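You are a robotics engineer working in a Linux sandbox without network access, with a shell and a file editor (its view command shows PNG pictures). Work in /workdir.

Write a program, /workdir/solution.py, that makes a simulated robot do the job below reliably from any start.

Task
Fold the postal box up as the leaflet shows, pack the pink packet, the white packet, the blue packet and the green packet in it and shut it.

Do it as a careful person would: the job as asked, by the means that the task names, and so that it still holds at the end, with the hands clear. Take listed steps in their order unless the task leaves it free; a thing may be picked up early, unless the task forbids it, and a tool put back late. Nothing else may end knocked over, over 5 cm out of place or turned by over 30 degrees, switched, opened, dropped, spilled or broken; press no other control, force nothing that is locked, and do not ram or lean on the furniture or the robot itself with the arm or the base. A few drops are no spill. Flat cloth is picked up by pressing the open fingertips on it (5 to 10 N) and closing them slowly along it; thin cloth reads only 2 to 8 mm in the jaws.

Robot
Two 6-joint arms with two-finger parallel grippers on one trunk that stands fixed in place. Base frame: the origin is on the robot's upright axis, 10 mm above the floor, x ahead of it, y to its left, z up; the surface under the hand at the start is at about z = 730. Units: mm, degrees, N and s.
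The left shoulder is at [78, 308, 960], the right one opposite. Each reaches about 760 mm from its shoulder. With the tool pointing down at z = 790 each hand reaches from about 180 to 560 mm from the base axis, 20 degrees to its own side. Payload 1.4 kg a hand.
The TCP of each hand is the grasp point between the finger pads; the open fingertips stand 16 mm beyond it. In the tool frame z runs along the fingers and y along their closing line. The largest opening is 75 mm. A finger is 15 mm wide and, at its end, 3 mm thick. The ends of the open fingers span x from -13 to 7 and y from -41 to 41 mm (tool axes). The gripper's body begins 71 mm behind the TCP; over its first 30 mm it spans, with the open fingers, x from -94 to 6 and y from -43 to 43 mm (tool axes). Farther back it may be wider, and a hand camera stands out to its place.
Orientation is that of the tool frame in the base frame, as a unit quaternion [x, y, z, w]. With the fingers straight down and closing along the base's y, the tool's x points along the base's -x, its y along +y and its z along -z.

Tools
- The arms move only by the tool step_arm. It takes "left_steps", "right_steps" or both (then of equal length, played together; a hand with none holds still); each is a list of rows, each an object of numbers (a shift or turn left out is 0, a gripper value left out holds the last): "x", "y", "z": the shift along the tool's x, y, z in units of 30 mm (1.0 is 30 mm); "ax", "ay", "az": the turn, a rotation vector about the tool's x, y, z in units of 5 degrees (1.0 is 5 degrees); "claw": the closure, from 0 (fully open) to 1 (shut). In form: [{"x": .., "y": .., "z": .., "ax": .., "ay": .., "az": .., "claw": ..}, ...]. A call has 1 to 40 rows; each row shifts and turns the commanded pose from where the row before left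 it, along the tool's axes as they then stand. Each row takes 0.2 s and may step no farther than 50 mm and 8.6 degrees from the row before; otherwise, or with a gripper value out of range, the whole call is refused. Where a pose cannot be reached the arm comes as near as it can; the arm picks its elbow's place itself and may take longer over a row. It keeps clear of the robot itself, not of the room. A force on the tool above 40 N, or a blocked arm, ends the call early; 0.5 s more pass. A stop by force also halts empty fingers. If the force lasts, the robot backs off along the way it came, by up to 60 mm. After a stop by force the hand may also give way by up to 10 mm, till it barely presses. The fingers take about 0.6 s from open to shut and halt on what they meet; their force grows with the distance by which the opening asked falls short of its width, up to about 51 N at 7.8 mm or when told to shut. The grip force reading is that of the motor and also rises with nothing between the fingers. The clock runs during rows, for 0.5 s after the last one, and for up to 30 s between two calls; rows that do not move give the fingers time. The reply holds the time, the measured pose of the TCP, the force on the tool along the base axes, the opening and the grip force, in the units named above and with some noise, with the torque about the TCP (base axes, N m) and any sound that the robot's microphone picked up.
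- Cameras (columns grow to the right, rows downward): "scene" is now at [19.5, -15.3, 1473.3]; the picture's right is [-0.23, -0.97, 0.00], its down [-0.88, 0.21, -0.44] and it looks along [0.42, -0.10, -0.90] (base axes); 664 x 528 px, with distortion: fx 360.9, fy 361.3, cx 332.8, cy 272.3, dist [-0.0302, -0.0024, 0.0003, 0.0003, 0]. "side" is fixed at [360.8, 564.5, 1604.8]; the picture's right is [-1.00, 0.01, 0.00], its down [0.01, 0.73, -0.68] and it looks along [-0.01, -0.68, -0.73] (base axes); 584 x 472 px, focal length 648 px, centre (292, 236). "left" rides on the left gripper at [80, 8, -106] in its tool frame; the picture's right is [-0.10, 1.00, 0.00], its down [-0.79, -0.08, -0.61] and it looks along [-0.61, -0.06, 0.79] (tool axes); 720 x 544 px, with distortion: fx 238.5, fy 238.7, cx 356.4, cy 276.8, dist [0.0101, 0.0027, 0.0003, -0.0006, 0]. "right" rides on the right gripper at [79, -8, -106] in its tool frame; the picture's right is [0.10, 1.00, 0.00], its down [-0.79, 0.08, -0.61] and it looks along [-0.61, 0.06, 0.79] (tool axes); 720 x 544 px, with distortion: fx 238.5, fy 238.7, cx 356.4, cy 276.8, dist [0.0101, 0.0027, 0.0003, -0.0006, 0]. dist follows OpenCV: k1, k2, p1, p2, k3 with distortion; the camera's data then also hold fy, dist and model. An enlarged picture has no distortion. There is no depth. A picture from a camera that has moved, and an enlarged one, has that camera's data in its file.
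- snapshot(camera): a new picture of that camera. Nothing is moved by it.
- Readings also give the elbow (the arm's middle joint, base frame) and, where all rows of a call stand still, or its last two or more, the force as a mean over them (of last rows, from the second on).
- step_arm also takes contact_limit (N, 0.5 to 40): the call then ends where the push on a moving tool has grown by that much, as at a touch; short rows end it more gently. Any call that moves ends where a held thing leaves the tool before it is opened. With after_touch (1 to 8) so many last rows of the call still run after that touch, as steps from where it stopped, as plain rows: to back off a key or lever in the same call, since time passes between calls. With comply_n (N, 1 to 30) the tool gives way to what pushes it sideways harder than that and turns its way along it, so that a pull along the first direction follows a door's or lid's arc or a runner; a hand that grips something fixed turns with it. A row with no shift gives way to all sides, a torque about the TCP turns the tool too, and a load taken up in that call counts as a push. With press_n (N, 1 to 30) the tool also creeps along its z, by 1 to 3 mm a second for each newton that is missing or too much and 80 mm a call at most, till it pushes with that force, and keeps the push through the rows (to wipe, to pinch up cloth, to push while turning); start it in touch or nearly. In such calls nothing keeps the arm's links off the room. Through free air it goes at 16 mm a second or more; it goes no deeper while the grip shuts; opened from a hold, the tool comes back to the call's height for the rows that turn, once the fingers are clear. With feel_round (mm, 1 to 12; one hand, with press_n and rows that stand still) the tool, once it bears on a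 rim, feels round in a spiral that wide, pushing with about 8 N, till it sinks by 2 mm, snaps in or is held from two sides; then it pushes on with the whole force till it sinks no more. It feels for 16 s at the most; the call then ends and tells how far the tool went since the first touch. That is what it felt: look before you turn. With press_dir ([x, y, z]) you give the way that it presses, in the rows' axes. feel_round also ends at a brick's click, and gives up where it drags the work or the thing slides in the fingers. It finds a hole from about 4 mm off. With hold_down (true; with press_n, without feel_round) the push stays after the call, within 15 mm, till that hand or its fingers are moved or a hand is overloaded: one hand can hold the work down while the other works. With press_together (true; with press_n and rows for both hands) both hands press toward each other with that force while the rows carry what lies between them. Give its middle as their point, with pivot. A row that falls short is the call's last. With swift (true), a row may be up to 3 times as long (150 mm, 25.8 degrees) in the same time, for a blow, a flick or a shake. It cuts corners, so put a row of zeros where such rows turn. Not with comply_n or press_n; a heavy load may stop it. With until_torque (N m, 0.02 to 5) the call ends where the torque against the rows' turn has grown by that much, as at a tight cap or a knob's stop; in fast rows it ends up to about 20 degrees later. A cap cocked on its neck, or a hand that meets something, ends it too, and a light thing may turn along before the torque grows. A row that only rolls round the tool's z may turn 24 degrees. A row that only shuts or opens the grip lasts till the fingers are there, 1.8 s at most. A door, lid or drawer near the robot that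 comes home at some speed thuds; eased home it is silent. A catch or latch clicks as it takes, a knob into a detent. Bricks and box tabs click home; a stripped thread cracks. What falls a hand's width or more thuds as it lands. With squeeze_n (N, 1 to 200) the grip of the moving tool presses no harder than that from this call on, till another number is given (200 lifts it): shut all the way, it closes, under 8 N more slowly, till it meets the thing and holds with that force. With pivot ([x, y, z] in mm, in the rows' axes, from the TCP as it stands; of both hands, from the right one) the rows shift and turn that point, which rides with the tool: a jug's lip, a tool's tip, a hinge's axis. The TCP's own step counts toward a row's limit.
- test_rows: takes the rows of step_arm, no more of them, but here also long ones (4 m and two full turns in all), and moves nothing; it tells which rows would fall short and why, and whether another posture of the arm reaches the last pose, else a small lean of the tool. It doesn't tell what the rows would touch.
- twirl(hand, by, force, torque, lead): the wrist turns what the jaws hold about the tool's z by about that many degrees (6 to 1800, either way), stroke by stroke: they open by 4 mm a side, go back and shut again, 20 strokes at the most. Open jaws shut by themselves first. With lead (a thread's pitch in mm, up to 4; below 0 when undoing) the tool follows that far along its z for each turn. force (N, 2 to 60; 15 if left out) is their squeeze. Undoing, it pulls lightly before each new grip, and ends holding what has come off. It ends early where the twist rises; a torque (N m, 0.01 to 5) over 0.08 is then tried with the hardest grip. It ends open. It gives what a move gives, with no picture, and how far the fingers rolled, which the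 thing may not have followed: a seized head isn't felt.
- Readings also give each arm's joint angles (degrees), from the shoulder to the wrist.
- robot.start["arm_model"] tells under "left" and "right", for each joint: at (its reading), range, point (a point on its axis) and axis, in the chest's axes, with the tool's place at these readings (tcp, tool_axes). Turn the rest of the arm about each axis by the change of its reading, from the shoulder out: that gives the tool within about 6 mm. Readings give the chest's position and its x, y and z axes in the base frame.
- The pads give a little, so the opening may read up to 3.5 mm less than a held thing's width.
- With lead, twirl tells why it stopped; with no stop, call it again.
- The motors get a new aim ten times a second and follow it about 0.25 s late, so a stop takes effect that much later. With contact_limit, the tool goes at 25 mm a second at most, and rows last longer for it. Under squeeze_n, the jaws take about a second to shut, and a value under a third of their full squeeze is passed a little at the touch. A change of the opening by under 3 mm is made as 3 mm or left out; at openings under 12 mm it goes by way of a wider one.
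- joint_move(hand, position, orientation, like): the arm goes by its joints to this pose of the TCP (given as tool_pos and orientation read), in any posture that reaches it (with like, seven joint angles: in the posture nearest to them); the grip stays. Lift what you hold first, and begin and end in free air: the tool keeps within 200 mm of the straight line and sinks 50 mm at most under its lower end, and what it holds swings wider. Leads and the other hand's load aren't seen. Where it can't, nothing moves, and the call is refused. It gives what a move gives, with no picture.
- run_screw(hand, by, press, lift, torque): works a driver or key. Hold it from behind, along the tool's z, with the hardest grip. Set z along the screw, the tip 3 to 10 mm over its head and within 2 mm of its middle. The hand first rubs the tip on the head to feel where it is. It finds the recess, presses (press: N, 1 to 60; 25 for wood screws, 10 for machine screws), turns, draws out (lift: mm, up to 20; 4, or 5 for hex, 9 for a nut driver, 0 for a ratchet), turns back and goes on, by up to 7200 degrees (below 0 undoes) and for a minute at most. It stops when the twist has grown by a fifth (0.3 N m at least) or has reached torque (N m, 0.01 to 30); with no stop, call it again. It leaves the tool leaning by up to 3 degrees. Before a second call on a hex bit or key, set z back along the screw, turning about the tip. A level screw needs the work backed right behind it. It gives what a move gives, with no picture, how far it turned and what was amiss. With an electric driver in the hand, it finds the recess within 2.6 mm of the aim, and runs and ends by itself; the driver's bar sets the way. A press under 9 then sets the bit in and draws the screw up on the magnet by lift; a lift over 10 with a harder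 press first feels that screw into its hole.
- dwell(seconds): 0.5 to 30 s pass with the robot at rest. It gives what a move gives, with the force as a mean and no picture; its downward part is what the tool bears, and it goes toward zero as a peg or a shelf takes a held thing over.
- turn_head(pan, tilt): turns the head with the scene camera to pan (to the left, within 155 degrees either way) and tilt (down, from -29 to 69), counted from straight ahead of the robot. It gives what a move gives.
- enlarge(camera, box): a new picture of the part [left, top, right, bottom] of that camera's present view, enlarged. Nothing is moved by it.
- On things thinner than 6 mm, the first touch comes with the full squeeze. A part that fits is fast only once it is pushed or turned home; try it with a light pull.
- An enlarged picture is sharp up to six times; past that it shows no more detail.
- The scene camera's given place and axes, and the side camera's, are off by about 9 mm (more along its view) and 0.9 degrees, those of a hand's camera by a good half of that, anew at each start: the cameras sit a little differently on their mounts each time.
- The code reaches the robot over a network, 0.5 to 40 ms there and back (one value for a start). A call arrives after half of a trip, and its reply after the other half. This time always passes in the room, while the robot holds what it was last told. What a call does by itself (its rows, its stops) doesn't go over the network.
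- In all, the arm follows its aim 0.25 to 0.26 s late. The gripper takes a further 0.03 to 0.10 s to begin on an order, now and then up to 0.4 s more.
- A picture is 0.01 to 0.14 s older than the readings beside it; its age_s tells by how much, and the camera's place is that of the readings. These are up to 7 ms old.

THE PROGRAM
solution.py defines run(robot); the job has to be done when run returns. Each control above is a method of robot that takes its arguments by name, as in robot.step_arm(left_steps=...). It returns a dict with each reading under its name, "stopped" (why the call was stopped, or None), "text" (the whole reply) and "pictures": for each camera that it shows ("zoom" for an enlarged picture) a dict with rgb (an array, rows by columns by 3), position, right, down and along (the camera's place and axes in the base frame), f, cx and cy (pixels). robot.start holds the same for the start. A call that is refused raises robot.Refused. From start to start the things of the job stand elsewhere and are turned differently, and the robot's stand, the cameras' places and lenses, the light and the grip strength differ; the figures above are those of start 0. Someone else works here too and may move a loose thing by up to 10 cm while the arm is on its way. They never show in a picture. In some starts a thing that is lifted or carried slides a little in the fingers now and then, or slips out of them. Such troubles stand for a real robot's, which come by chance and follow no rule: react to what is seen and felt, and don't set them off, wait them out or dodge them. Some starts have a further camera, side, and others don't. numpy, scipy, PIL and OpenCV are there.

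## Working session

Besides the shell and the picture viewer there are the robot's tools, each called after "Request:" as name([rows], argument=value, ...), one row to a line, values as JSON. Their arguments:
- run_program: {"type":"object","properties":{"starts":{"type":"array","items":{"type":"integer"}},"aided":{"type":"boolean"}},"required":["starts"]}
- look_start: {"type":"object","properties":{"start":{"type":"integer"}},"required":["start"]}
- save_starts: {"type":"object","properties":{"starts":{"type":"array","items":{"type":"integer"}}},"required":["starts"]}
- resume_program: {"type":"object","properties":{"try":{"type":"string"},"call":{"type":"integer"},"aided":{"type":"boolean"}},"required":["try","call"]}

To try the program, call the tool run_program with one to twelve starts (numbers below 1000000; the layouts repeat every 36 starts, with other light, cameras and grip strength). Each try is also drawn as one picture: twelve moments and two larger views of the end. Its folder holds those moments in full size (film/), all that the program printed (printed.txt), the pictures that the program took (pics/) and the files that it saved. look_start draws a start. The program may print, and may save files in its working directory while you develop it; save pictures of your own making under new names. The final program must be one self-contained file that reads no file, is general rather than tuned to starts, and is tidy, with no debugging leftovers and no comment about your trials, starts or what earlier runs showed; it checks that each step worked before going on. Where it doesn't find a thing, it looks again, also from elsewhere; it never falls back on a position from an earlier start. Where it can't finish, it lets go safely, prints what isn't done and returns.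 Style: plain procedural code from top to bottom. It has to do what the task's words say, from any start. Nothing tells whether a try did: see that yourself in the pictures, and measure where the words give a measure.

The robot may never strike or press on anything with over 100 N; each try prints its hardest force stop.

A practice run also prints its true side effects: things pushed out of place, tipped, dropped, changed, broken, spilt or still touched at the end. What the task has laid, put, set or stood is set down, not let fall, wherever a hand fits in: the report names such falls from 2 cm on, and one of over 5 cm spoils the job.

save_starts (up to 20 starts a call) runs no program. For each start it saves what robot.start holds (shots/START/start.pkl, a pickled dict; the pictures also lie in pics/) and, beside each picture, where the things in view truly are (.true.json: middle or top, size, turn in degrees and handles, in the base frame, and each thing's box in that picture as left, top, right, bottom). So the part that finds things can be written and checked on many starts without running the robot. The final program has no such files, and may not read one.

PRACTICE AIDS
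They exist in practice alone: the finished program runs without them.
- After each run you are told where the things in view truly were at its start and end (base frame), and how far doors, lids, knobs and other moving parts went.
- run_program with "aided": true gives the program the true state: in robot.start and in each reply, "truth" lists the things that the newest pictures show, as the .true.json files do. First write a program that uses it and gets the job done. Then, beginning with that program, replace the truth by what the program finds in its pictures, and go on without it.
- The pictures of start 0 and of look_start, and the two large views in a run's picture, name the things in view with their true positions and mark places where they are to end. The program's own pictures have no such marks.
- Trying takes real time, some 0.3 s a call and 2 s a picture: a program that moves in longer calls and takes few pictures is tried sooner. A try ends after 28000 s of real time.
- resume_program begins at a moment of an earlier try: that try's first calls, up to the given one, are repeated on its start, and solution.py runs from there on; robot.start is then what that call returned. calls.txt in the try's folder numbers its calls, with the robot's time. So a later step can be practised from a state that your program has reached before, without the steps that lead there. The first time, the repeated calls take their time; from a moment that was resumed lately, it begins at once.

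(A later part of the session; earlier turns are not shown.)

```bash
cd /workdir && cat src/i_pack.py src/j_arrange.py
```

```text
# ---------------------------------------------------------------- the packets

def is_packed(name):
    return (np.abs((inv(S["box"]) @ S["packets"][name])[:2, 3]) < (85, 100)).all()


def from_packets(points, but):
    """How far points lie from the nearest packet other than the one named."""
    balls = np.insert(np.reshape(points, (-1, 3)) * (1, 1, 0), 3, 0, 1)
    blocks = work_blocks()
    gaps = [block_gaps(balls, *blocks[name]) for name in S["packets"] if name != but]
    return np.min([np.full(len(balls), 999), *gaps], 0).reshape(np.shape(points)[:-1])


def free_slots(name):
    """Places in the box for a packet, clear of the others and of where the wings and the flap will go."""
    for places in (grid((-46, 24), (-44, 44), [90]), grid((-55, -38, 15, 32), (-52, -35, 35, 52), [90]),
                   grid((-40, -10, 20), (-60, -30, 0, 30, 60), (0, 90))):
        slots = flat_pose(*places.T)
        gaps = from_packets(carry(S["box"] @ slots, grid(np.linspace(-36, 36, 5), (-23, 0, 23), [0])), name).min(1)
        if gaps.max() > 5:
            break
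    return slots[gaps >= min(gaps.max(), 5)]


@cache
def packet_grips(name, offs):
    """Ways to take a packet by its long sides, cheapest first: the fingertips' poses on it as they come down and once
    the jaws have squared it, and the costs. To reach farther, a leaning hand may take it offs mm from its middle."""
    half, grips = np.array(PACKETS[name]) / 2, []
    stances = [*product((-28, -14, 0, 15, 28), [0]), *product((-42, -48, -52), offs)]
    for heading, (lean, off), roll, skew in product((0, 180), stances, (0, -12, 12), (0, -18, 18, -34, 34)):
        middle = turn(2, heading) @ shift(off, 0, 2.5 + max(0.55 * abs(roll), -42 - lean))
        lie = shift(lean / 10, 0, 0) @ turn(0, roll) @ pointing(0, lean)
        takes = shift(grid([0], np.arange(-10, 11), [0])) @ middle @ turn(2, skew) @ lie
        gaps = block_gaps(placed(takes, finger_balls(75)), shift(0, 0, half[2]), half).min(1)
        if gaps.max() > 5 and off + abs(skew) / 3 < 31 and middle[2, 3] < half[2]:
            cost = abs(lean + 5) / 4 + abs(roll) * 13 / half[2] + 0.6 * abs(skew) + off + 2 * max(12 - gaps.max(), 0)
            grips.append((takes[gaps.argmax()], middle @ lie, cost))
    return [np.array(column) for column in zip(*sorted(grips, key=lambda grip: grip[2]))]


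def carry_moves(name, goals, offs=(0, 14, 24), hands=tuple(SIDE)):
    """Take a packet and set it down at one of the goals (box frame)."""
    takes, grips, costs = packet_grips(name, offs)
    start, width = inv(S["box"]) @ S["packets"][name], PACKETS[name][1]
    lifts = shift(np.outer((45, 0, 14, 70, 0, 0, 70), (0, 0, 1)))
    return [make_move(hand, lifts @ np.array([start @ takes[i]] * 3 + [goal @ flip @ grips[i]] * 4),
                      (75, 75, width, width, width, width + 14, width + 14), ("table", "floor", name), costs[i], goal=goal, name=name)
            for hand in hands for i in np.flatnonzero(joint_room(tip_joints(hand, S["packets"][name] @ takes)) > 2)[:70]
            for goal, flip in product(goals, turn(2, (0, 180)))]


def take_moves(name):
    return [make_move(move["hand"], move["tips"][:3], 75, move["touch"], move["cost"]) for move in carry_moves(name, [EYE])[::2]]


def can_take(name):
    """For either hand, whether it can take the packet where it lies."""
    moves = take_moves(name)
    return [choose(of_hand(hand, moves)) is not None for hand in SIDE]


def low_way(move):
    """Joint angles that carry the gripped packet to its goal, round things rather than over them, or None.
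    The way runs through a grid of detours, heights and steps along the direct line. The raised lid gets a wide berth."""
    hand, half = move["hand"], np.array(PACKETS[move["name"]]) / 2
    load = placed(inv(move["tips"][4]) @ move["goal"], np.insert(grid((-1, -0.3, 0.3, 1), (-1, 0, 1), [0]) * (half - 9) + (0, 0, 11), 3, 11, 1))
    tips = tip_pose(hand, joint_line(move["path"][1], move["path"][4], 1.8))
    tips[:, 2, 3] = np.linspace(*tips[[0, -1], 2, 3], len(tips))
    detours, heights = np.arange(-100, 261, 20), np.array([14, 28, 44, 62, 76, 95, 120, 150, 180, 210, 240])
    inward = unit((foot(hand) - tips)[:, :3, 3] * (1, 1, 0))
    poses = np.array([shift(detour * inward + np.outer(heights, (0, 0, 1))[:, None]) @ tips for detour in detours])
    qs = tip_joints(hand, poses)
    blocks = {name: (pose, size + 20 * (pose[2, 3] > 58)) for name, (pose, size) in work_blocks().items()}
    spare = np.array([spare_room(np.concatenate([robot_balls(hand, q, 2 * half[1]), placed(pose, load)], -2), blocks)
                      for q, pose in zip(qs, poses)])
    direct = list(detours).index(0)
    spare[direct, :4, [0, -1]] = np.maximum(spare[direct, :4, [0, -1]], 15)
    costs = np.where((joint_room(qs) > 0) & (spare > 3), 500 + np.c_[heights] ** 2 + 100 * np.maximum(25 - spare, 0) ** 2, 1e9)
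    totals, beside = np.full(costs.shape, 1e9), ndimage.generate_binary_structure(3, 1)
    totals[direct, 0, -1] = 0
    for _ in range(3 * sum(costs.shape)):
        totals = np.minimum(totals, costs + ndimage.minimum_filter(totals, footprint=beside))
    way = [(direct, 0, 0)]
    while 0 < totals[way[-1]] < 1e9:
        way.append(min(map(tuple, np.clip(np.argwhere(beside) + way[-1], 1, costs.shape) - 1), key=totals.item))
    return qs[tuple(np.transpose(way))] if len(way) > 1 else None


def lies_there(move):
    """Go to the move's first pose, and tell by the hand's camera whether the packet still lies where it did.
    Two cameras that keep differing are granted more and more."""
    hand, name = move["hand"], move["name"]
    park(OTHER[hand])
    begin_move(move)
    before = S["packets"][name]
    missed = spot_packets(hand, [name], 0.3)
    x, y, yaw = flat_numbers(inv(before) @ S["packets"][name])
    log("there", name, np.r_[x, y, yaw], missed or "")
    off = 35 if missed else max(np.hypot(x, y), 46 * abs(np.sin(np.radians(yaw))))
    S["doubts"] = 0 if off < 16 + 10 * S["doubts"] else S["doubts"] + 1
    return S["doubts"] == 0


def carry_packet(move):
    """Where the grip fails or the packet slips out, the hand comes away empty and the next look tells the rest."""
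    hand, name = move["hand"], move["name"]

    def holding():
        return abs(S["width"][hand] - PACKETS[name][1]) < 12

    if not lies_there(move):
        return
    go_through(move, 1, 1, 8)
    set_jaws(hand, 0, squeeze_n=16)
    log("grip", name, hand, move["score"], S["width"][hand])
    if holding():
        start = S["packets"].pop(name)
        way = low_way(move)
        log("way", way is not None and (len(way), round(tip_pose(hand, way)[:, 2, 3].max())))
        if way is None:
            S["packets"][name] = start
            S["shunned"].append((hand, move["path"][4]))
        elif follow(hand, joint_path([S["q"][hand], *way], 2), carrying=True) and holding():
            slide(hand, S["box"] @ move["tips"][4], 5, carrying=True)
            S["packets"][name] = S["box"] @ move["goal"]
    log("put", name, S["width"][hand], here(hand) - move["tips"][4][:3, 3])
    set_jaws(hand, max(move["widths"][5], S["width"][hand] + 8))
    slide(hand, shift(0, 0, max(78 - tip_pose(hand)[2, 3], 5)) @ tip_pose(hand))


def first_contacts(packet, half, tips, way):
    """How far the shut fingers go along way from each of those poses until they meet the packet,
    and by how much their push then misses its middle."""
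    points, way = carry(inv(packet) @ tips, FINGER_EDGES), way @ packet[:3, :3]
    bounds = np.array([-half - points, half - points]) / (way + 1e-9)
    enter, leave = bounds.min(0).max(-1), bounds.max(0).min(-1)
    enter[enter > leave] = np.inf
    return enter.min(1), np.abs(np.cross(points[np.arange(len(tips)), enter.argmin(1)], way)[:, 2])


def draw_moves(name):
    """Hook the shut fingertips over a packet's far edge and draw it toward an arm."""
    packet, half = work_blocks()[name]
    middle = np.r_[packet[:2, 3], max(2 * half[2] - 15, 7)]
    rim = outline_at(S["box"])[0] * (1, 1, 0)
    edges = carry(LIES, FINGER_EDGES)
    lowest = edges[np.arange(len(LIES)), edges[..., 2].argmin(1)]
    lies = (shift(-lowest * (0, 0, 1)) @ LIES)[norm(lowest, axis=1) < 10]
    moves = []
    for hand, swerve in product(SIDE, range(-75, 76, 15)):
        out = (middle - foot(hand)[:3, 3]) * (1, 1, 0)
        away = carry(turn(2, swerve), unit(out))
        face = max(np.vstack([packet[:3, :2].T, -packet[:3, :2].T]), key=away.dot)
        tips = np.vstack([shift(middle + np.cross(away, (0, 0, aside))) @ lies for aside in (0, -10, 10, -20, 20)])
        tips = tips[joint_room(tip_joints(hand, shift(25 * away) @ tips)) > 2][:300]
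        meets, misses = first_contacts(packet, half, tips, -away)
        tips, meets, misses = (values[np.isfinite(meets) & (misses < 12)] for values in (tips, meets, misses))
        costs = 20 * (1 + tips[:, 2, 2]) + 15 * np.abs(np.cross(away, tips[:, :3, 2])[:, 2]) + 1.5 * misses + 20 * norm(face - away)
        for far in (90, 50):
            way = middle - np.outer(np.linspace(0, far, 7), away)
            gaps = np.min([read_map("clear", way), read_map("table", way), from_packets(way, name), cdist(way * (1, 1, 0), rim).min(1)], 0)
            if norm(out) > 350 and gaps.min() >= min(gaps[0] - 4, 42):
                gain = min(far * unit(out) @ unit(face + away), max(norm(out) - 540, 0)) / 2 + min(gaps[-1], 75) / 2
                steps = way[[0, 0, 0, 1, 2, 3, 4, 5, 6, 6]] - middle + np.outer([50, 22, *[0] * 7, 50], (0, 0, 1)) + np.outer([0, 9, 9, *[0] * 6, 25], away)
                moves += [make_move(hand, inv(S["box"]) @ shift(steps - meet * away) @ tip, 0, ("table", name), cost + 50 - gain, name=name)
                          for tip, meet, cost in zip(tips, meets, costs)]
    return moves


def draw_packet(move):
    log("draw", move["name"], move["score"], flat_numbers(S["packets"][move["name"]]), (S["box"] @ move["tips"][-2])[:3, 3])
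    if lies_there(move):
        bear_through(move, 1, 8)
        go_through(move, 9, 9, 8)
# ---------------------------------------------------------------- making room

# Both arms reach round a box that stands about here, midway between them and across the way they face.
HANDY = np.array([430.0, 10.0, 78.0])


def outline_at(boxes):
    """Points along the edges of the box's panels, for each of those box poses."""
    return carry(np.reshape(boxes, (-1, 4, 4)), (pose_stack(EYE, S["folds"])[EDGE_PANEL] @ EDGES)[::5, :3, 3])


def standing_room(boxes):
    """Millimetres that the box has to spare at each pose: from other things, the robot and the table's edge."""
    points = outline_at(boxes)
    from_trunk = np.where(points[..., 2] > 25, points[..., 0] - 175, np.abs(points[..., :2]).max(-1) - 95)
    gaps = np.minimum(read_map("clear", points) - 18, from_trunk)
    return np.minimum(gaps.min(1), read_map("table", carry(boxes, [(0, 0, 0), (-70, 0, 0)])).min(1) - 65)


def way_to(goal):
    """Box poses from here to goal: along the straight line, or bowed to one side where that lacks room."""
    line = np.array([S["box"]] + between(S["box"], goal, 25, 5))
    bulge = np.outer(np.sin(np.linspace(0, np.pi, len(line))), (0, 1, 0))
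    return max((line @ shift(bow * bulge) for bow in (0, 25, -25, 50)), key=lambda way: min(standing_room(way[1:]).min(), 0))


def swept_to(goal):
    """Balls for the room that the box takes on its way to goal."""
    way = way_to(goal)[1:]
    inner = carry(way, grid((-200, -130, -60, 0, 60), (-60, 0, 60), [0]))
    radii = np.r_[np.minimum(7 * np.arange(1, len(way)), 14), 24]
    return np.insert(np.concatenate([outline_at(way), inner], 1), 3, np.c_[radii], 2).reshape(-1, 4)


def packets_in_way(balls):
    blocks = work_blocks()
    return [name for name in S["packets"] if not is_packed(name) and block_gaps(balls, *blocks[name]).min() < 0]


def free_spots(name, balls):
    """Spots on the table for a packet that are clear of the balls, and what each costs either hand."""
    spots = S["spots"][from_packets(S["spots"], name) > 62]
    handy = np.interp(cdist(spots, swept_to(flat_pose(*HANDY))[::3, :3]).min(1), (50, 170, 400), (20, -5, 10))
    handy += norm(spots - S["packets"][name][:3, 3], axis=1) / 50
    costs = []
    for hand in SIDE:
        ways = (foot(hand)[:3, 3] - spots) * (1, 1, 0)
        arm = np.insert(spots + [share * ways + (0, 0, z) for share, z in ((0, 60), (0, 150), (0.2, 280), (0.5, 330))], 3, 0, -1)
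        cramped = np.interp(block_gaps(arm, *S["obstacles"][0]).min(0), (40, 130), (60, 0))
        costs.append(handy + cramped + np.interp(norm(ways, axis=1), (200, 300, 560, 660, 680), (40, 0, 0, 25, 99)))
    costs = np.array(costs)
    spots, costs = spots[costs.min(0) < 70], costs[:, costs.min(0) < 70]
    free = ball_gaps(np.insert(spots, 3, 45, 1), balls[balls[:, 2] - balls[:, 3] < 45]) > 0
    return spots[free], costs[:, free]


def aside_move(name, balls):
    """The best way to put a packet down clear of the balls."""
    spots, all_costs = free_spots(name, balls)
    for _ in range(3):
        moves = []
        for (hand, costs), _ in product(zip(SIDE, all_costs), range(4)):
            if (costs < 70).any():
                i = costs.argmin()
                x, y = spots[i, :2] - foot(hand)[:2, 3]
                place = inv(S["box"]) @ flat_pose(*spots[i, :2], np.degrees(np.arctan2(y, x)))
                moves += [{**move, "cost": move["cost"] + costs[i]} for move in carry_moves(name, [place], hands=[hand])]
                costs[norm(spots - spots[i], axis=1) < 60] = np.inf
        if move := choose(moves):
            return move
    return None


def fetch_move(name):
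    """The best way to lay a packet somewhere else beside the box."""
    return aside_move(name, np.vstack([swept_to(S["box"]), S["packets"][name][:, 3]]))


def shift_box(pose):
    """Note that the box, with what is packed in it, now stands at pose."""
    S["packets"] = {name: pose @ inv(S["box"]) @ own if is_packed(name) else own for name, own in S["packets"].items()}
    S["box"] = pose


def rate_place(plan, goal, needed, takers):
    """How well plan() would do with the box at goal, and the room that has to be cleared of packets for it.
    As a last resort the box shoves a packet aside that no hand can move."""
    here, packets, swept = S["box"], S["packets"], swept_to(goal)
    best, shoved = (-99, swept), set(packets_in_way(swept)) - {needed}
    for gone in () if needed in packets_in_way(swept - (0, 0, 0, 12)) else (set(packets), shoved):
        S["packets"] = {name: pose for name, pose in packets.items() if name not in gone or name == needed or is_packed(name)}
        shift_box(goal)
        move = plan()
        S["box"], S["packets"] = here, packets
        if not move:
            break
        balls = np.vstack([swept, move["balls"].reshape(-1, 4) + (0, 0, 0, 12)])
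        blocking = gone & set(packets_in_way(balls)) - {needed}
        stuck = {name for name in blocking if (free_spots(name, balls)[1][takers[name]] < 60).any(0).sum() < 30 * len(blocking) - 22}
        if stuck <= shoved:
            best = max(best, (min(move["score"], 50) - 8 * len(blocking) - 20 * len(stuck), balls), key=lambda option: option[0])
        if blocking == shoved:
            break
    return best


def standing_walls():
    return [name for name in ("left side", "right side", "front") if S["folds"][name] > 52]


def out_of_sight(boxes):
    """A cost for box poses at which the scene camera cannot see all four ears."""
    corners = carry(boxes, grid((-140, 140), (-110, 110), [0]))
    return np.interp(HIDDEN_UP_TO - corners[..., 0].min(-1), (-10, 50), (0, 30))


def best_place(plan, needed):
    """The rating of the box pose at which plan() does best, that pose, and the room to clear for it.
    Poses are tried far apart at first, and then round the best so far."""
    places = HANDY + grid(np.arange(-120, 161, 20), np.arange(-220, 161, 20), np.arange(-48, 25, 6))
    places = np.vstack([flat_numbers(S["box"]), places[(standing_room(flat_pose(*places.T)) > 0) & bool(standing_walls())]])
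    boxes, scaled = flat_pose(*places.T), places * (1, 0.6, 3)
    corners = read_map("table", carry(boxes, grid((-90, 90), (-105, 105), [0]))).min(1)
    costs = 0.15 * np.maximum(10 - corners, 0) + 0.04 * norm(scaled - HANDY * (1, 0.6, 3), axis=1) + out_of_sight(boxes)
    crowding = sum(cdist(carry(boxes, [(40, 0, 0)])[:, 0], [pose[:3, 3]])[:, 0] < 190 for pose in S["packets"].values())
    takers = {name: can_take(name) for name in S["packets"] if not is_packed(name)}
    ratings, rooms, untried = {}, {}, np.full(len(places), 200.0)
    while len(ratings) < 70 and untried.max() > 0 and max(ratings.values(), default=0) < 42 - len(ratings) / 4:
        best = max(ratings, key=ratings.get, default=0)
        near_best = len(ratings) % 20 > 11 and ratings[best] > -50
        pull = 3 * costs + 12 * crowding + near_best * norm(scaled - scaled[best], axis=1) * 0.9
        i = np.where(untried > 0, untried - pull, -np.inf).argmax() if ratings else 0
        room = standing_room(way_to(boxes[i]))
        untried[i] = 0
        if (squeeze := max(min(room[0], 0) - room.min(), 0)) < 11:
            untried = np.minimum(untried, norm(scaled - scaled[i], axis=1))
            rating, rooms[i] = rate_place(plan, boxes[i], needed, takers)
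            ratings[i] = rating - costs[i] - 2 * squeeze - 4 * (i > 0)
    best = max(ratings, key=ratings.get)
    log("place", places[best], ratings[best], len(ratings), "overhang", -corners[best])
    return ratings[best] + costs[0], boxes[best], rooms[best]


def clear_room(balls, needed):
    for _ in range(10):
        look_at_packets()
        names = [name for name in packets_in_way(balls) if name != needed]
        if move := first_found(aside_move(name, balls) for name in names):
            log("aside", move["name"], flat_numbers(S["packets"][move["name"]]), move["hand"], flat_numbers(S["box"] @ move["goal"]), round(move["score"]))
            carry_packet(move)
        elif move := first_found(choose(draw_moves(name)) for name in names if not any(can_take(name))):
            draw_packet(move)
        else:
            break


def move_box(goal):
    """Tow the box to goal by one of its standing walls, if need be in stages."""
    for _ in range(4):
        way = inv(S["box"]) @ way_to(goal)
        if norm(flat_numbers(way[-1]) * (1, 1, 3)) < 12:
            break
        move = first_found(choose(tow_moves(standing_walls(), way[1:int(share * len(way)) + 2])) for share in (1, 0.6, 0.3))
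        log("tow", flat_numbers(S["box"]), move and (move["hand"], flat_numbers(S["box"] @ move["boxes"][-1]), round(move["score"])), packets_in_way(swept_to(goal)))
        if move:
            tow(move)
            look(move["name"])


def try_arrange(plan, fair=25, needed=None):
    """The move that plan() chooses, if any. Where it finds none that rates fair, the box is first given a better place,
    and packets other than the one needed are set aside."""
    move = plan()
    for _ in range(3):
        if move and move["score"] - out_of_sight(S["box"]) * (len(standing_walls()) > 1) > fair:
            break
        rating, goal, room = best_place(plan, needed)
        if rating < (move["score"] - 6 if move else min(fair - 40, -50)):
            break
        clear_room(room, needed)
        move_box(goal)
        move, fair = plan(), min(fair, rating - 10)
    return move


def arrange(plan, fair=25):
    if move := try_arrange(plan, fair):
        return move
    raise GiveUp("the arms find no room for the next step")
```

```bash
cd /workdir && cat src/k_job.py; cat dev/harness.py; cat dev/whole.py; cat dev/build.py
```

```text
# ---------------------------------------------------------------- the job, step by step

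def springs_back_to(bent):
    """About where a crease comes to rest after it was bent that far."""
    return max(0.6 * (bent - 13), 0)


def survey(robot):
    """The arms are measured against the blank, so all is done again if that was moved meanwhile."""
    wake(robot)
    for attempt in range(4):
        S["cal"] = dict.fromkeys(SIDE, CAL_MEAN)
        find_blank()
        if robot.start.get("truth") is not None: S.pop("T", 0); S["T"] = S["box"] @ inv(gather([])[1])
        leaflet = find_leaflet()
        spot_packets("scene", PACKETS)
        map_table(leaflet, scene_picture())
        measured = all(calibrate(hand, attempt) for hand in SIDE)
        view, _ = fit_view(box_picture(), inv(S["scene"]) @ S["box"], (24, 16, 10, 6, 4, 3))
        moved = flat_numbers(inv(S["box"]) @ S["scene"] @ view)
        log("moved", moved * 10)
        if measured and norm(moved * (1, 1, 3)) < 3:
            look_at_packets()
            spots = MAP[(S["table"] > 50) & (S["clear"] > 49) & (MAP[..., 0] > 230)]
            S["spots"] = spots[sight_gaps(S["scene"], spots, BODY) > 12]
            return
    raise GiveUp("the hands' cameras cannot be matched with the flat box")


def with_less_roll(make, roll):
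    """As long as the box cannot be towed, moves in which the hand rolls less have to do where the full ones are out of reach."""
    return [{**move, "cost": move["cost"] + 2 * less} for less in ((0,) if standing_walls() else (0, 9, 17)) for move in make(roll - less)]


def twin_angle(name):
    """The other angle at which a panel shows the scene camera much the same outline."""
    _, out, up = carry(inv(S["box"] @ crease_frame(name)), S["scene"][:3, 3])
    return S["folds"][name] - 2 * np.degrees(np.arctan2(out, up))


def fold_up(name, least, wanted):
    """Lift a panel off the table and over-bend it until it stays at about the wanted angle."""
    misses = 0
    for _ in range(24):
        if (now := S["folds"][name]) >= least:
            return
        if now < 29 + 5 * (misses % 3):
            moves = with_less_roll(partial(lift_moves, name, (-1.6, -1.2, -2.6)[misses % 3]), 44)
            lift(move := {**arrange(lambda: choose(moves)), "seat": misses % 2 and now < 10})
            S["folds"][name] = 0.75 * now + 18
        else:
            moves = with_less_roll(partial(nip_moves, name, min(wanted / 0.6 + 18 + 6 * misses, 150 if "side" in name else 175)), 36)
            nip(move := {**arrange(lambda: choose(moves)), "linger": 6 * ("side" in name and now > 45)})
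            S["folds"][name] = max(springs_back_to(move["folds"][name].max() - 9), now)
        look(name)
        misses = 0 if S["folds"][name] > now + 8 else misses + 1
        least -= 1.5 * (now > 0.8 * least and misses > 0)
        if misses > 1:
            S["shunned"].append((move["hand"], move["path"][2]))
        if misses % 3 == 2 and min(S["folds"][name], twin_angle(name)) > 4:
            S["folds"][name] = twin_angle(name)
    raise GiveUp(f"the {name} does not stay up")


def fold_ear(name, more=0):
    """Push or twist an ear in, whichever suits the arms better. A back ear has to go farther, or its corner wedges the rising wall."""
    least, end = (82 + more, 157) if "back" in name else (71 + more, 147)
    holds = floor_holds(grid((-170, -50, 50, 120), (-40, 40)), 10)
    for tries in range(8):
        if (now := S["folds"][name]) > least - 1.5 * tries:
            return
        end = min(end + 4 * (now > 64), 163)
        pushes = ear_moves(name, end)
        twists = [{**move, "cost": move["cost"] + less / 3} for less in (0, 30, 60) if not less or springs_back_to(end - less) > now + 30
                  for move in twist_moves(name, end - less)]
        move = arrange(lambda: best_found(choose(moves, holds) for moves in (pushes, twists)), 20)
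        if lead_panel(move) if "squeeze" in move else push(move):
            S["folds"][name] = springs_back_to(move["folds"][name].max())
        look(name)
        if S["folds"][name] < min(now + 10, 64):
            S["shunned"].append((move["hand"], move["path"][3]))
    raise GiveUp(f"the {name} does not stay in")


def square_sides():
    """A side that leans out holds its ears too high. A grip from above stands it up again."""
    for name in ("left side", "right side"):
        if S["folds"][name] < 76:
            tow(arrange(lambda: choose(tow_moves([name], [EYE])), 10))
            look(name)


def fold_sides():
    """The side that is easier to reach comes first; the box can then be towed by it."""
    ratings = {name: (choose(with_less_roll(partial(lift_moves, name, -1.6), 44)) or {"score": -99})["score"] for name in ("right side", "left side")}
    for name in sorted(ratings, key=ratings.get, reverse=True):
        fold_up(name, 81, 85)


def fold_front():
    """Each round does what the three creases call for next, until both tabs were heard to click and the wall stands.
    Where rolling the wall over is not enough, the other hand presses on its top as well."""
    holds, rails = floor_holds(grid((-55, -25), (-40, 0, 40)), 18), rail_holds((-55, 55, -85, 85), (0, -18, -33))
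    depths, rolled = cycle((0.5, -0.5, 2)), S.get("rolled", 0)
    for _ in range(S.get("tries", 12)):
        front, top, inner = (S["folds"][name] for name in ("front", "top", "inner"))
        creased = top + inner >= 55
        if front < 60:
            square_sides()
            for name in ("left front ear", "right front ear"):
                fold_ear(name, -9)
        if front < 30 and not creased:
            fold_up("inner", 12 - 2 * front - top, 18)
            moves = raise_moves()
            push(arrange(lambda: choose(moves, holds), 10))
            S["folds"].update(RAISED)
        elif not creased:
            moves = crease_moves(next(depths))
            if lead_panel(arrange(lambda: choose(moves, holds), 12)):
                S["folds"].update(CREASED)
        else:
            moves = roll_moves() if front < 78 else front_moves([(68, z, 0, 40, 0, 0, 90, 90, 90) for z in (85, 14)])
            roll_front(rolled and try_arrange(lambda: with_rail(moves, holds, rails), 10) or arrange(lambda: choose(moves, holds), 15))
            S["folds"].update(SPRUNG)
            rolled = True
        look("front", "inner", others=[LOCKED if creased else CREASED])
        if S["folds"]["top"] + S["folds"]["inner"] < 55 or front < 30 and not creased:
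            S["folds"].update({name: min(S["folds"][name], RAISED[name]) for name in ("top", "inner")})
        if S["folds"]["front"] > 82 and S["clicks"] < 2:
            take_hold(hold := choose(rail_holds((0, -30, 30), [0])))
            log("rail", hold and here(hold["hand"]), S["robot"].folds.get("top"))
            leave_hold(hold)
            look("front", "inner", others=[SPRUNG])
        if S["folds"]["front"] > 82 and S["clicks"] >= 2:
            break
    if S["folds"]["front"] < 82:
        raise GiveUp("the front wall's tabs do not lock")
    S["locked"] = LOCKED


def fold_lid_parts():
    """The wings and the flap are creased while the lid still lies flat, where it can be pressed on."""
    fold_up("flap", 50, 58)
    for name in ("right wing", "left wing"):
        fold_up(name, 86, 95)


def fold_back():
    """The lid is hoisted until a fingertip has room under it, and then pushed up."""
    holds = floor_holds(grid((0, 20, 45), (-30, 0, 30)), 14, {"back": 90, "lid": 18})
    for tries in range(7):
        back, lid = S["folds"]["back"], S["folds"]["lid"]
        for name in ("left back ear", "right back ear"):
            fold_ear(name, -12 if back > 14 else 3 if lid > back + 15 else -5)
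        if back > 20 - tries:
            return
        if carry(crease_frame("lid"), (0, 155, 0))[2] < 38 - 2 * tries:
            moves = hoist_moves(42)
            lead_panel(arrange(lambda: choose(moves, holds), 15))
            S["folds"].update(back=9, lid=7)
        else:
            moves = back_moves()
            push(arrange(lambda: choose(moves, holds), 0))
            S["folds"]["back"] = 27
        look("back", "lid", others=[{"back": 5, "lid": 30}])
    raise GiveUp("the back wall does not come up")


def pack(name):
    """A packet that cannot be carried into the box from where it lies is laid elsewhere first, or drawn nearer if no hand can take it."""
    for _ in range(12):
        look("back")
        look_at_packets()
        if is_packed(name):
            return
        if move := try_arrange(lambda: choose(carry_moves(name, free_slots(name), (0,))), 5, name):
            carry_packet(move)
        elif move := try_arrange(lambda: choose(take_moves(name)), -45, name) and fetch_move(name):
            log("fetch", name, flat_numbers(S["packets"][name]), move["hand"], flat_numbers(S["box"] @ move["goal"]), round(move["score"]))
            carry_packet(move)
        elif move := try_arrange(lambda: choose(draw_moves(name)), 5, name):
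            draw_packet(move)
        else:
            return


def pack_all():
    """A packet that cannot be got at waits until the others are out of its way."""
    for _ in range(3):
        for name in PACKETS:
            if not is_packed(name):
                pack(name)
    if left := [name for name in PACKETS if not is_packed(name)]:
        raise GiveUp(f"no hand gets the {' or the '.join(left)} packet into the box")


def shut_lid():
    for _ in range(S.get("tries", 4)):
        swings = swing_moves(), stop_holds(1, {"back": 90, "lid": 62})
        tucks = tuck_moves(), stop_holds(-1, {"back": 90, "lid": 70})
        shut(arrange(lambda: plan_shutting(swings, tucks), 5))
        look("back", "lid", "flap", others=[{"back": 50, "lid": 40, "flap": 58}])
        if S["folds"]["back"] + S["folds"]["lid"] > 174:
            return
    raise GiveUp("the lid does not stay shut")


def let_go():
    """Open the hands, and take them up and away."""
    for hand in SIDE:
        try:
            set_jaws(hand, min(S["width"][hand] + 20, 75))
            if tip_pose(hand)[2, 3] < 120:
                slide(hand, shift(0, 0, 60) @ tip_pose(hand), 8)
            park(hand)
        except (GiveUp, S["robot"].Refused) as trouble:
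            print(f"The {hand} arm stays where it is: {trouble}")


def list_steps():
    return [("fold the sides up", fold_sides),
            *[(f"fold the {name} in", partial(fold_ear, name)) for name in ("left front ear", "right front ear", "left back ear", "right back ear")],
            ("roll the front wall over the ears", fold_front),
            ("fold the lid's flap and wings", fold_lid_parts),
            ("fold the back wall up", fold_back),
            ("pack the packets", pack_all),
            ("shut the lid", shut_lid)]


def run(robot):
    steps = list_steps()
    try:
        survey(robot)
        while steps:
            S["shunned"] = []
            steps[0][1]()
            del steps[0]
        print("The box is folded, packed and shut.")
    except (GiveUp, robot.Refused) as trouble:
        let_go()
        print(f"Stopped because {trouble}. Not done: " + ", ".join(words for words, _ in steps) + ".")
# dev harness: loads src/*.py into one namespace, logs calls, checkpoints state
import glob,pickle,os,sys,time,copy
import numpy as np
np.set_printoptions(precision=1,suppress=True,linewidth=200)
for _f in sorted(glob.glob('/workdir/src/[a-z]_*.py')): exec(compile(open(_f).read(),_f,'exec'))
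_out=[None]
def log(*a):
    a=[round(float(x),1) if isinstance(x,(float,np.floating)) else x for x in a]
    if _out[0]: print(f"[{S['robot'].n}]",*a,file=_out[0],flush=True)
    else: print(*a)
class Log:
    def __init__(s,robot,n=0):
        s.r=robot;s.start=robot.start;s.Refused=robot.Refused;s.n=n;s.truth=robot.start.get('truth');s.folds={};s.box=None
        s.f=open('log.pkl','wb');pickle.dump((n,'start',{},robot.start),s.f)
    def __getattr__(s,n):
        def f(**k):
            s.n+=1
            r=getattr(s.r,n)(**k);pickle.dump((s.n,n,k,r),s.f);s.f.flush();s.truth=r.get('truth')
            s.folds.update(truefolds(s.truth or []));s.box=truebox(s.truth or []) or s.box
            for l in r['text'].split('\n'):
                if 'sound' in l or 'click' in l or 'heard' in l or 'short' in l: log('TEXT',l)
            return r
        return f
def readlog(p):
    out=[]
    with open(rundir(p)+'/log.pkl','rb') as f:
        while True:
            try: out.append(pickle.load(f))
            except EOFError: return out
def rundir(p):
    r,s=p if isinstance(p,tuple) else (p,'*')
    return glob.glob(f'/workdir/runs/{int(r):03d}_start{s}')[0]
def checkpoint(name):
    pickle.dump((S['robot'].n,{k:v for k,v in S.items() if k!='robot'}),open(f'ck_{name}.pkl','wb'));log('CHECKPOINT',name)
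def load(run,name):
    n,st=pickle.load(open(f'{rundir(run)}/ck_{name}.pkl','rb'));S.update(st);S['trace']=0;S.setdefault('unsure',set());S.setdefault('locked',LOCKED if st['folds']['front']>82 else {});S['shunned']=[];S['doubts']=0;'spots' in st or 'clear' not in st or mkspots();S.setdefault('seen',dict(S['folds']));S.setdefault('pictures',pickle.load(open('/workdir/shots/25/start.pkl','rb'))['pictures']);return n
def begin(robot,run=None,name=None):
    _out[0]=open('o.txt','w')
    n=load(run,name) if run else 0
    S['robot']=Log(robot,n)
    return S['robot']
NAMES={'front wall':'front','wall top':'top','inner wall':'inner','back wall':'back','lid flap':'flap','left lid wing':'left wing','right lid wing':'right wing'}
def truefolds(things):
    return {NAMES.get(t['name'][11:],t['name'][11:]):t['now'] for t in things if 'now' in t and t['name'].startswith('postal box')}
def truebox(things):
    t=[t for t in things if t['name']=='postal box']
    return (t[0]['centre'],t[0]['yaw']-90,t[0]['tilt']) if t else None
def zoom(at,half=110):
    pic=S['scene_picture'];x,y=to_pixels(pic,carry(inv(S['scene']),at)).astype(int).tolist()
    return S['robot'].enlarge(camera='scene',box=[x-half,y-int(half*.79),x+half,y+int(half*.79)])
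def tell(msg='',cam=None):
    r=S['robot'].snapshot(camera=cam) if cam else zoom(carry(S['box'],[-30,0,40]),130)
    log(msg,truebox(r['truth']),sf(truefolds(r['truth'])))
    return r
DOWN=turn(1,180)
def ori(heading,lean,side=0,roll=0):
    # box frame; fingers lean toward heading by lean; roll 0: camera side faces heading
    return turn(2,heading)@turn(1,-lean)@turn(0,side)@turn(0,180)@turn(2,roll)
def at(p,R): return S['box']@shift(np.array(p,float))@R
def here(h): return (inv(S['box'])@tip_pose(h))[:3,3]
def jm(h,q):
    if np.shape(q)==(4,4): q=tip_joints(h,q)
    assert joint_room(q)>-8,q
    a=S['want'][h];n=int(np.abs(q-a).max()/6)+1
    follow(h,np.linspace(a,q,n+1)[1:])
def st(h,m=''): log(m,h,'tip',here(h),'want',(inv(S['box'])@tip_pose(h,S['want'][h]))[:3,3],'dq',S['q'][h]-S['want'][h],'F',S['box'][:3,:3].T@S['reply'][h+'_ft_force'],S['width'][h],S['reply'][h+'_finger_force'])
PARK=np.array([-45,10,80,80,90,0.])
def bf(*f): return S['box'][:3,:3]@f
def sync(r):
    c,yaw,_=truebox(r['truth']);S['box']=flat_pose(c[0],c[1],yaw)
def truth_state(things):
    S.setdefault('folds',{n:0. for n in CREASES});S.setdefault('packets',{});S.setdefault('obstacles',[])
    S['folds'].update(truefolds(things))
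    if truebox(things): c,yaw,_=truebox(things);S['box']=flat_pose(c[0],c[1],yaw)
    for t in things:
        if t['name']=='packet':
            n=min(PACKETS,key=lambda n:norm(np.sort(PACKETS[n])-np.sort(t['size'])));S['packets'][n]=flat_pose(*t['centre'][:2],t['yaw'])
def true_leaflet(t):
    F=flat_pose(*t['centre'][:2],t['yaw'])
    if F[:2,1]@F[:2,3]<0: F=F@turn(2,180)
    return [(F@shift(0,-96,0)@turn(0,60)@shift(0,152,-60),(210,152,60))]
def see(msg=''):
    r=tell(msg);truth_state(r['truth'])
def sidez(half=120,at=(0,0,40)):
    x,y=to_pixels(S['side_picture'],carry(inv(S['side'])@S['box'],at)).astype(int).tolist()
    return S['robot'].enlarge(camera='side',box=[max(x-half,0),max(0,y-int(half*.8)),min(x+half,583),min(471,y+int(half*.8))])
def felt(h):
    q=S['q'][h];J=np.array([force_lead(h,q[None],f)[0] for f in np.eye(3)]).T
    w=1/np.array([.3,.8,.7,.5,.5,.5])
    return S['box'][:3,:3].T@np.linalg.lstsq(J*w[:,None],(aimed_joints(h)-q)*w,rcond=None)[0]
def trace(move,i):
    if S.get('trace'):
        h=move['hand'];t=S['robot'].truth or [];f=truefolds(t);b=truebox(t)
        R=lambda v:' '.join(f'{x:.0f}' for x in v)
        log(i,' '.join(f"{short(k)} {v[i]:.0f}/{f.get(k,np.nan):.0f}" for k,v in move['folds'].items()),' '.join(f'{short(k)} {f.get(k,np.nan):.0f}' for k in S.get('watch',())),'| err',R(here(h)-move['tips'][i][:3,3]),'| F',R(felt(h)),'w',R([S['width'][h],S['reply'][h+'_finger_force']]),'| box',R(flat_numbers(inv(S['box'])@S['T']@flat_pose(*b[0][:2],b[1]))) if b else '',b and b[2])
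def short(k): return ''.join(w[0] for w in k.split()).upper() if ' ' in k else k
def sf(f): return ' '.join(f'{short(k)} {f[k]:.0f}' for k in CREASES if abs(f.get(k,0))>.6)
def seeall(msg=''):
    for p,h in (((100,0,30),70),((-100,0,30),70),((-115,0,10),25),((-250,0,30),70)):
        try: truth_state(sidez(h,p)['truth'])
        except Exception as e: pass
    log(msg,flat_numbers(S['box']),sf(S['folds']))
def spantrace(move,roll,width):
    if S.get('trace'):
        h=move['hand'];t=S['robot'].truth or [];f=truefolds(t);b=truebox(t)
        R=lambda v:' '.join(f'{x:.0f}' for x in v)
        T=inv(S['box']@move['bearing'])@tip_pose(h)@inv(move['lie'])@shift(0,-S['width'][h]/2,0)
        log(' '.join(f"{short(k)} {f.get(k,np.nan):.0f}" for k in list(move['folds'])+list(S.get('watch',()))),'| roll',R([roll,unmotion(T)[3]]),'at',R(T[:3,3]),'| F',R(move['bearing'][:3,:3].T@felt(h)),'w',R([width,S['width'][h],S['reply'][h+'_finger_force']]),'| box',R(flat_numbers(inv(S['box'])@S['T']@flat_pose(*b[0][:2],b[1]))) if b else '')
def why(moves,holds=None):
    from collections import Counter
    for h in SIDE:
        ms=within_reach(h,moves,240);ok=with_room(ms);c=Counter()
        for m in ms[:60]:
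            balls=robot_balls(h,m['path'],m['widths']);near=balls[...,4:,:];out=[]
            g={k:block_gaps(near,*b) for k,b in work_blocks(S['box']@m.get('boxes',EYE),m.get('folds')).items()};g['table']=near[...,2]-near[...,3]
            for k,x in g.items():
                out.append((1.5*x[:,:BODY-4].min()-3,k+' body'))
                if k not in m['touch']: out.append((3*x[:,BODY-4:].min()-3,k+' finger'))
            for k,b in zip(('plate','mast','leaflet'),trunk_blocks()+S['obstacles']): out.append((block_gaps(near,*b).min()-8,k))
            if min(out)[0]<12: c[min(out)[1]]+=1
        log('why',h,'reach',len(ms),'top',ms and round(ms[0]['score']),'room',len(ok),'best',ok and round(max(m['score']+m['spare'] for m in ok)),dict(c),'holds',holds and len(with_room(within_reach(OTHER[h],holds,300))))
def dry(s,name='end'): S.update(pickle.load(open(f'/tmp/dry/{s}/ck_{name}.pkl','rb'))[1])
def seeback():
    # back fold from the lid's true middle
    for p in ((-230,0,50),(-130,0,130)):
        t=sidez(40,p)['truth'];truth_state(t)
        for x in t:
            if x['name']=='postal box lid':
                c=carry(inv(S['box']),np.array(x['centre'])-(0,0,S['table_z']));a=np.arange(-5,110,.5)
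                P=(crease_frame('lid',{'back':a})@(0,86.5,0,1))[:,:3];S['folds']['back']=a[norm(P-c,axis=1).argmin()];log('back',S['folds']['back'],'lid',S['folds']['lid']);return
def history(run,*names):
    last=None
    for n,c,k,r in readlog(run):
        f=truefolds(r.get('truth') or []);v=tuple(round(f[x]) if x in f else None for x in names)
        if v!=last and any(x is not None for x in v): print(n,c[:4],''.join(x[0] for x in k if x.endswith('_steps')),*['-' if x is None else x for x in v],end=' | ');last=v
    print()
def rejoin(robot,run,name,call):
    # resume at a moment without a checkpoint
    robot=begin(robot,run,name);robot.n=call
    if robot.start['truth']:
        take_readings(robot.start);S['want']=dict(S['q']);S['aim']={h:read_tcp(robot.start,h) for h in SIDE};S['unsure']=set(SIDE)
    seeall();park(*SIDE);return robot
def towto(*p):
    tow(choose(tow_moves(['front','left side','right side'],between(EYE,inv(S['box'])@flat_pose(*p),40,10))));park(*SIDE);see()

def gather(names):
    box=S['robot'].box
    return dict(S['robot'].folds),box and S.get('T',EYE)@flat_pose(*box[0][:2],box[1])
def true_look(picture,moved,more):
    if S['robot'].start.get('truth') is None: S['tl']=({},None,moved);return
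    got,box=gather(moved);S['tl']=(got,box,moved)
    with open('looks.pkl','ab') as f: pickle.dump(dict(n=S['robot'].n,picture=picture,more=more,moved=moved,scene=S['scene'],box=S['box'],folds=dict(S['folds']),packets=dict(S['packets']),true=got,truebox=box),f)
    if S.get('cheat',0): S['folds'].update({k:v for k,v in got.items() if k in moved or abs(v-S['folds'][k])>3})
def after_look(agreement,share):
    got,box,moved=S.pop('tl')
    pickle.dump((S['robot'].n,{k:v for k,v in S.items() if k!='robot'}),open(f'ck_{S["robot"].n}.pkl','wb'))
    log('look',flat_numbers(S['box']).round(),'err',box is not None and flat_numbers(inv(box)@S['box']),f'{agreement:.2f} {share:.2f}',' '.join(f"{short(k)} {S['folds'][k]:.0f}/{got.get(k,np.nan):.0f}" for k in CREASES if k in moved or abs(got.get(k,np.nan)-S['folds'][k])>4))

def job(robot,run=None,name=None,first=0,last=99):
    # steps: 0 sides, 1-4 ears, 5 front, 6 parts, 7 back, 8-11 pack, 12 lid
    robot=begin(robot,run,name);t=time.time()
    try:
        if not run: survey(robot);checkpoint('cal')
        for i,(w,f) in enumerate(list_steps()):
            if first<=i<=last: S['shunned']=[];f();checkpoint(f's{i}');log('DONE',i,w,round(time.time()-t))
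    except (GiveUp,robot.Refused) as e: log('GIVEUP',e);checkpoint('end')
def rep(m,h):
    if S.get('trace'): log(m,S['width'][h],'z',here(h)[2],'tilt',round(np.degrees(np.arcsin(-(inv(S['box'])@tip_pose(h))[0,2]))),'F',felt(h).round(),*[S['robot'].folds.get(k) for k in ('front','top','inner')],S['clicks'],S["robot"].box and S["robot"].box[2])
def mkspots():
    q=S['q'];S['q']=dict.fromkeys(SIDE,PARKED);spots = MAP[(S["table"] > 50) & (S["clear"] > 49) & (MAP[..., 0] > 230)]
    S["spots"] = spots[sight_gaps(S.get("scene",shift(20,-15,740)), spots, BODY) > 12];S['q']=q;return spots
exec(open('/workdir/dev/harness.py').read())
def run(robot): job(robot)
# builds the self-contained program: python3 dev/build.py [out]
import glob,re,sys
t='\n\n'.join(open(f).read() for f in sorted(glob.glob('/workdir/src/[a-z]_*.py')))
out=[l for l in t.split('\n') if not re.match(r'\s*(if .*: )?(log|rep|trace|spantrace|true_look|after_look|checkpoint)\(',l) and 'gather(' not in l]
t=re.sub(r'S\.get\("tries", (\d+)\)',r'\1','\n'.join(out))
t=t.replace('''    ok = np.isfinite(path).all() and follow(''','''    return np.isfinite(path).all() and follow(''').replace('\n    return ok\n','\n')
compile(t,'s','exec');open(sys.argv[1] if len(sys.argv)>1 else '/workdir/solution.py','w').write(t)
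print(len(t.split('\n')),'lines',[w for w in ('truth','log(','here(','trace(') if re.search(r'(?<![\w.])'+re.escape(w),t)])
```

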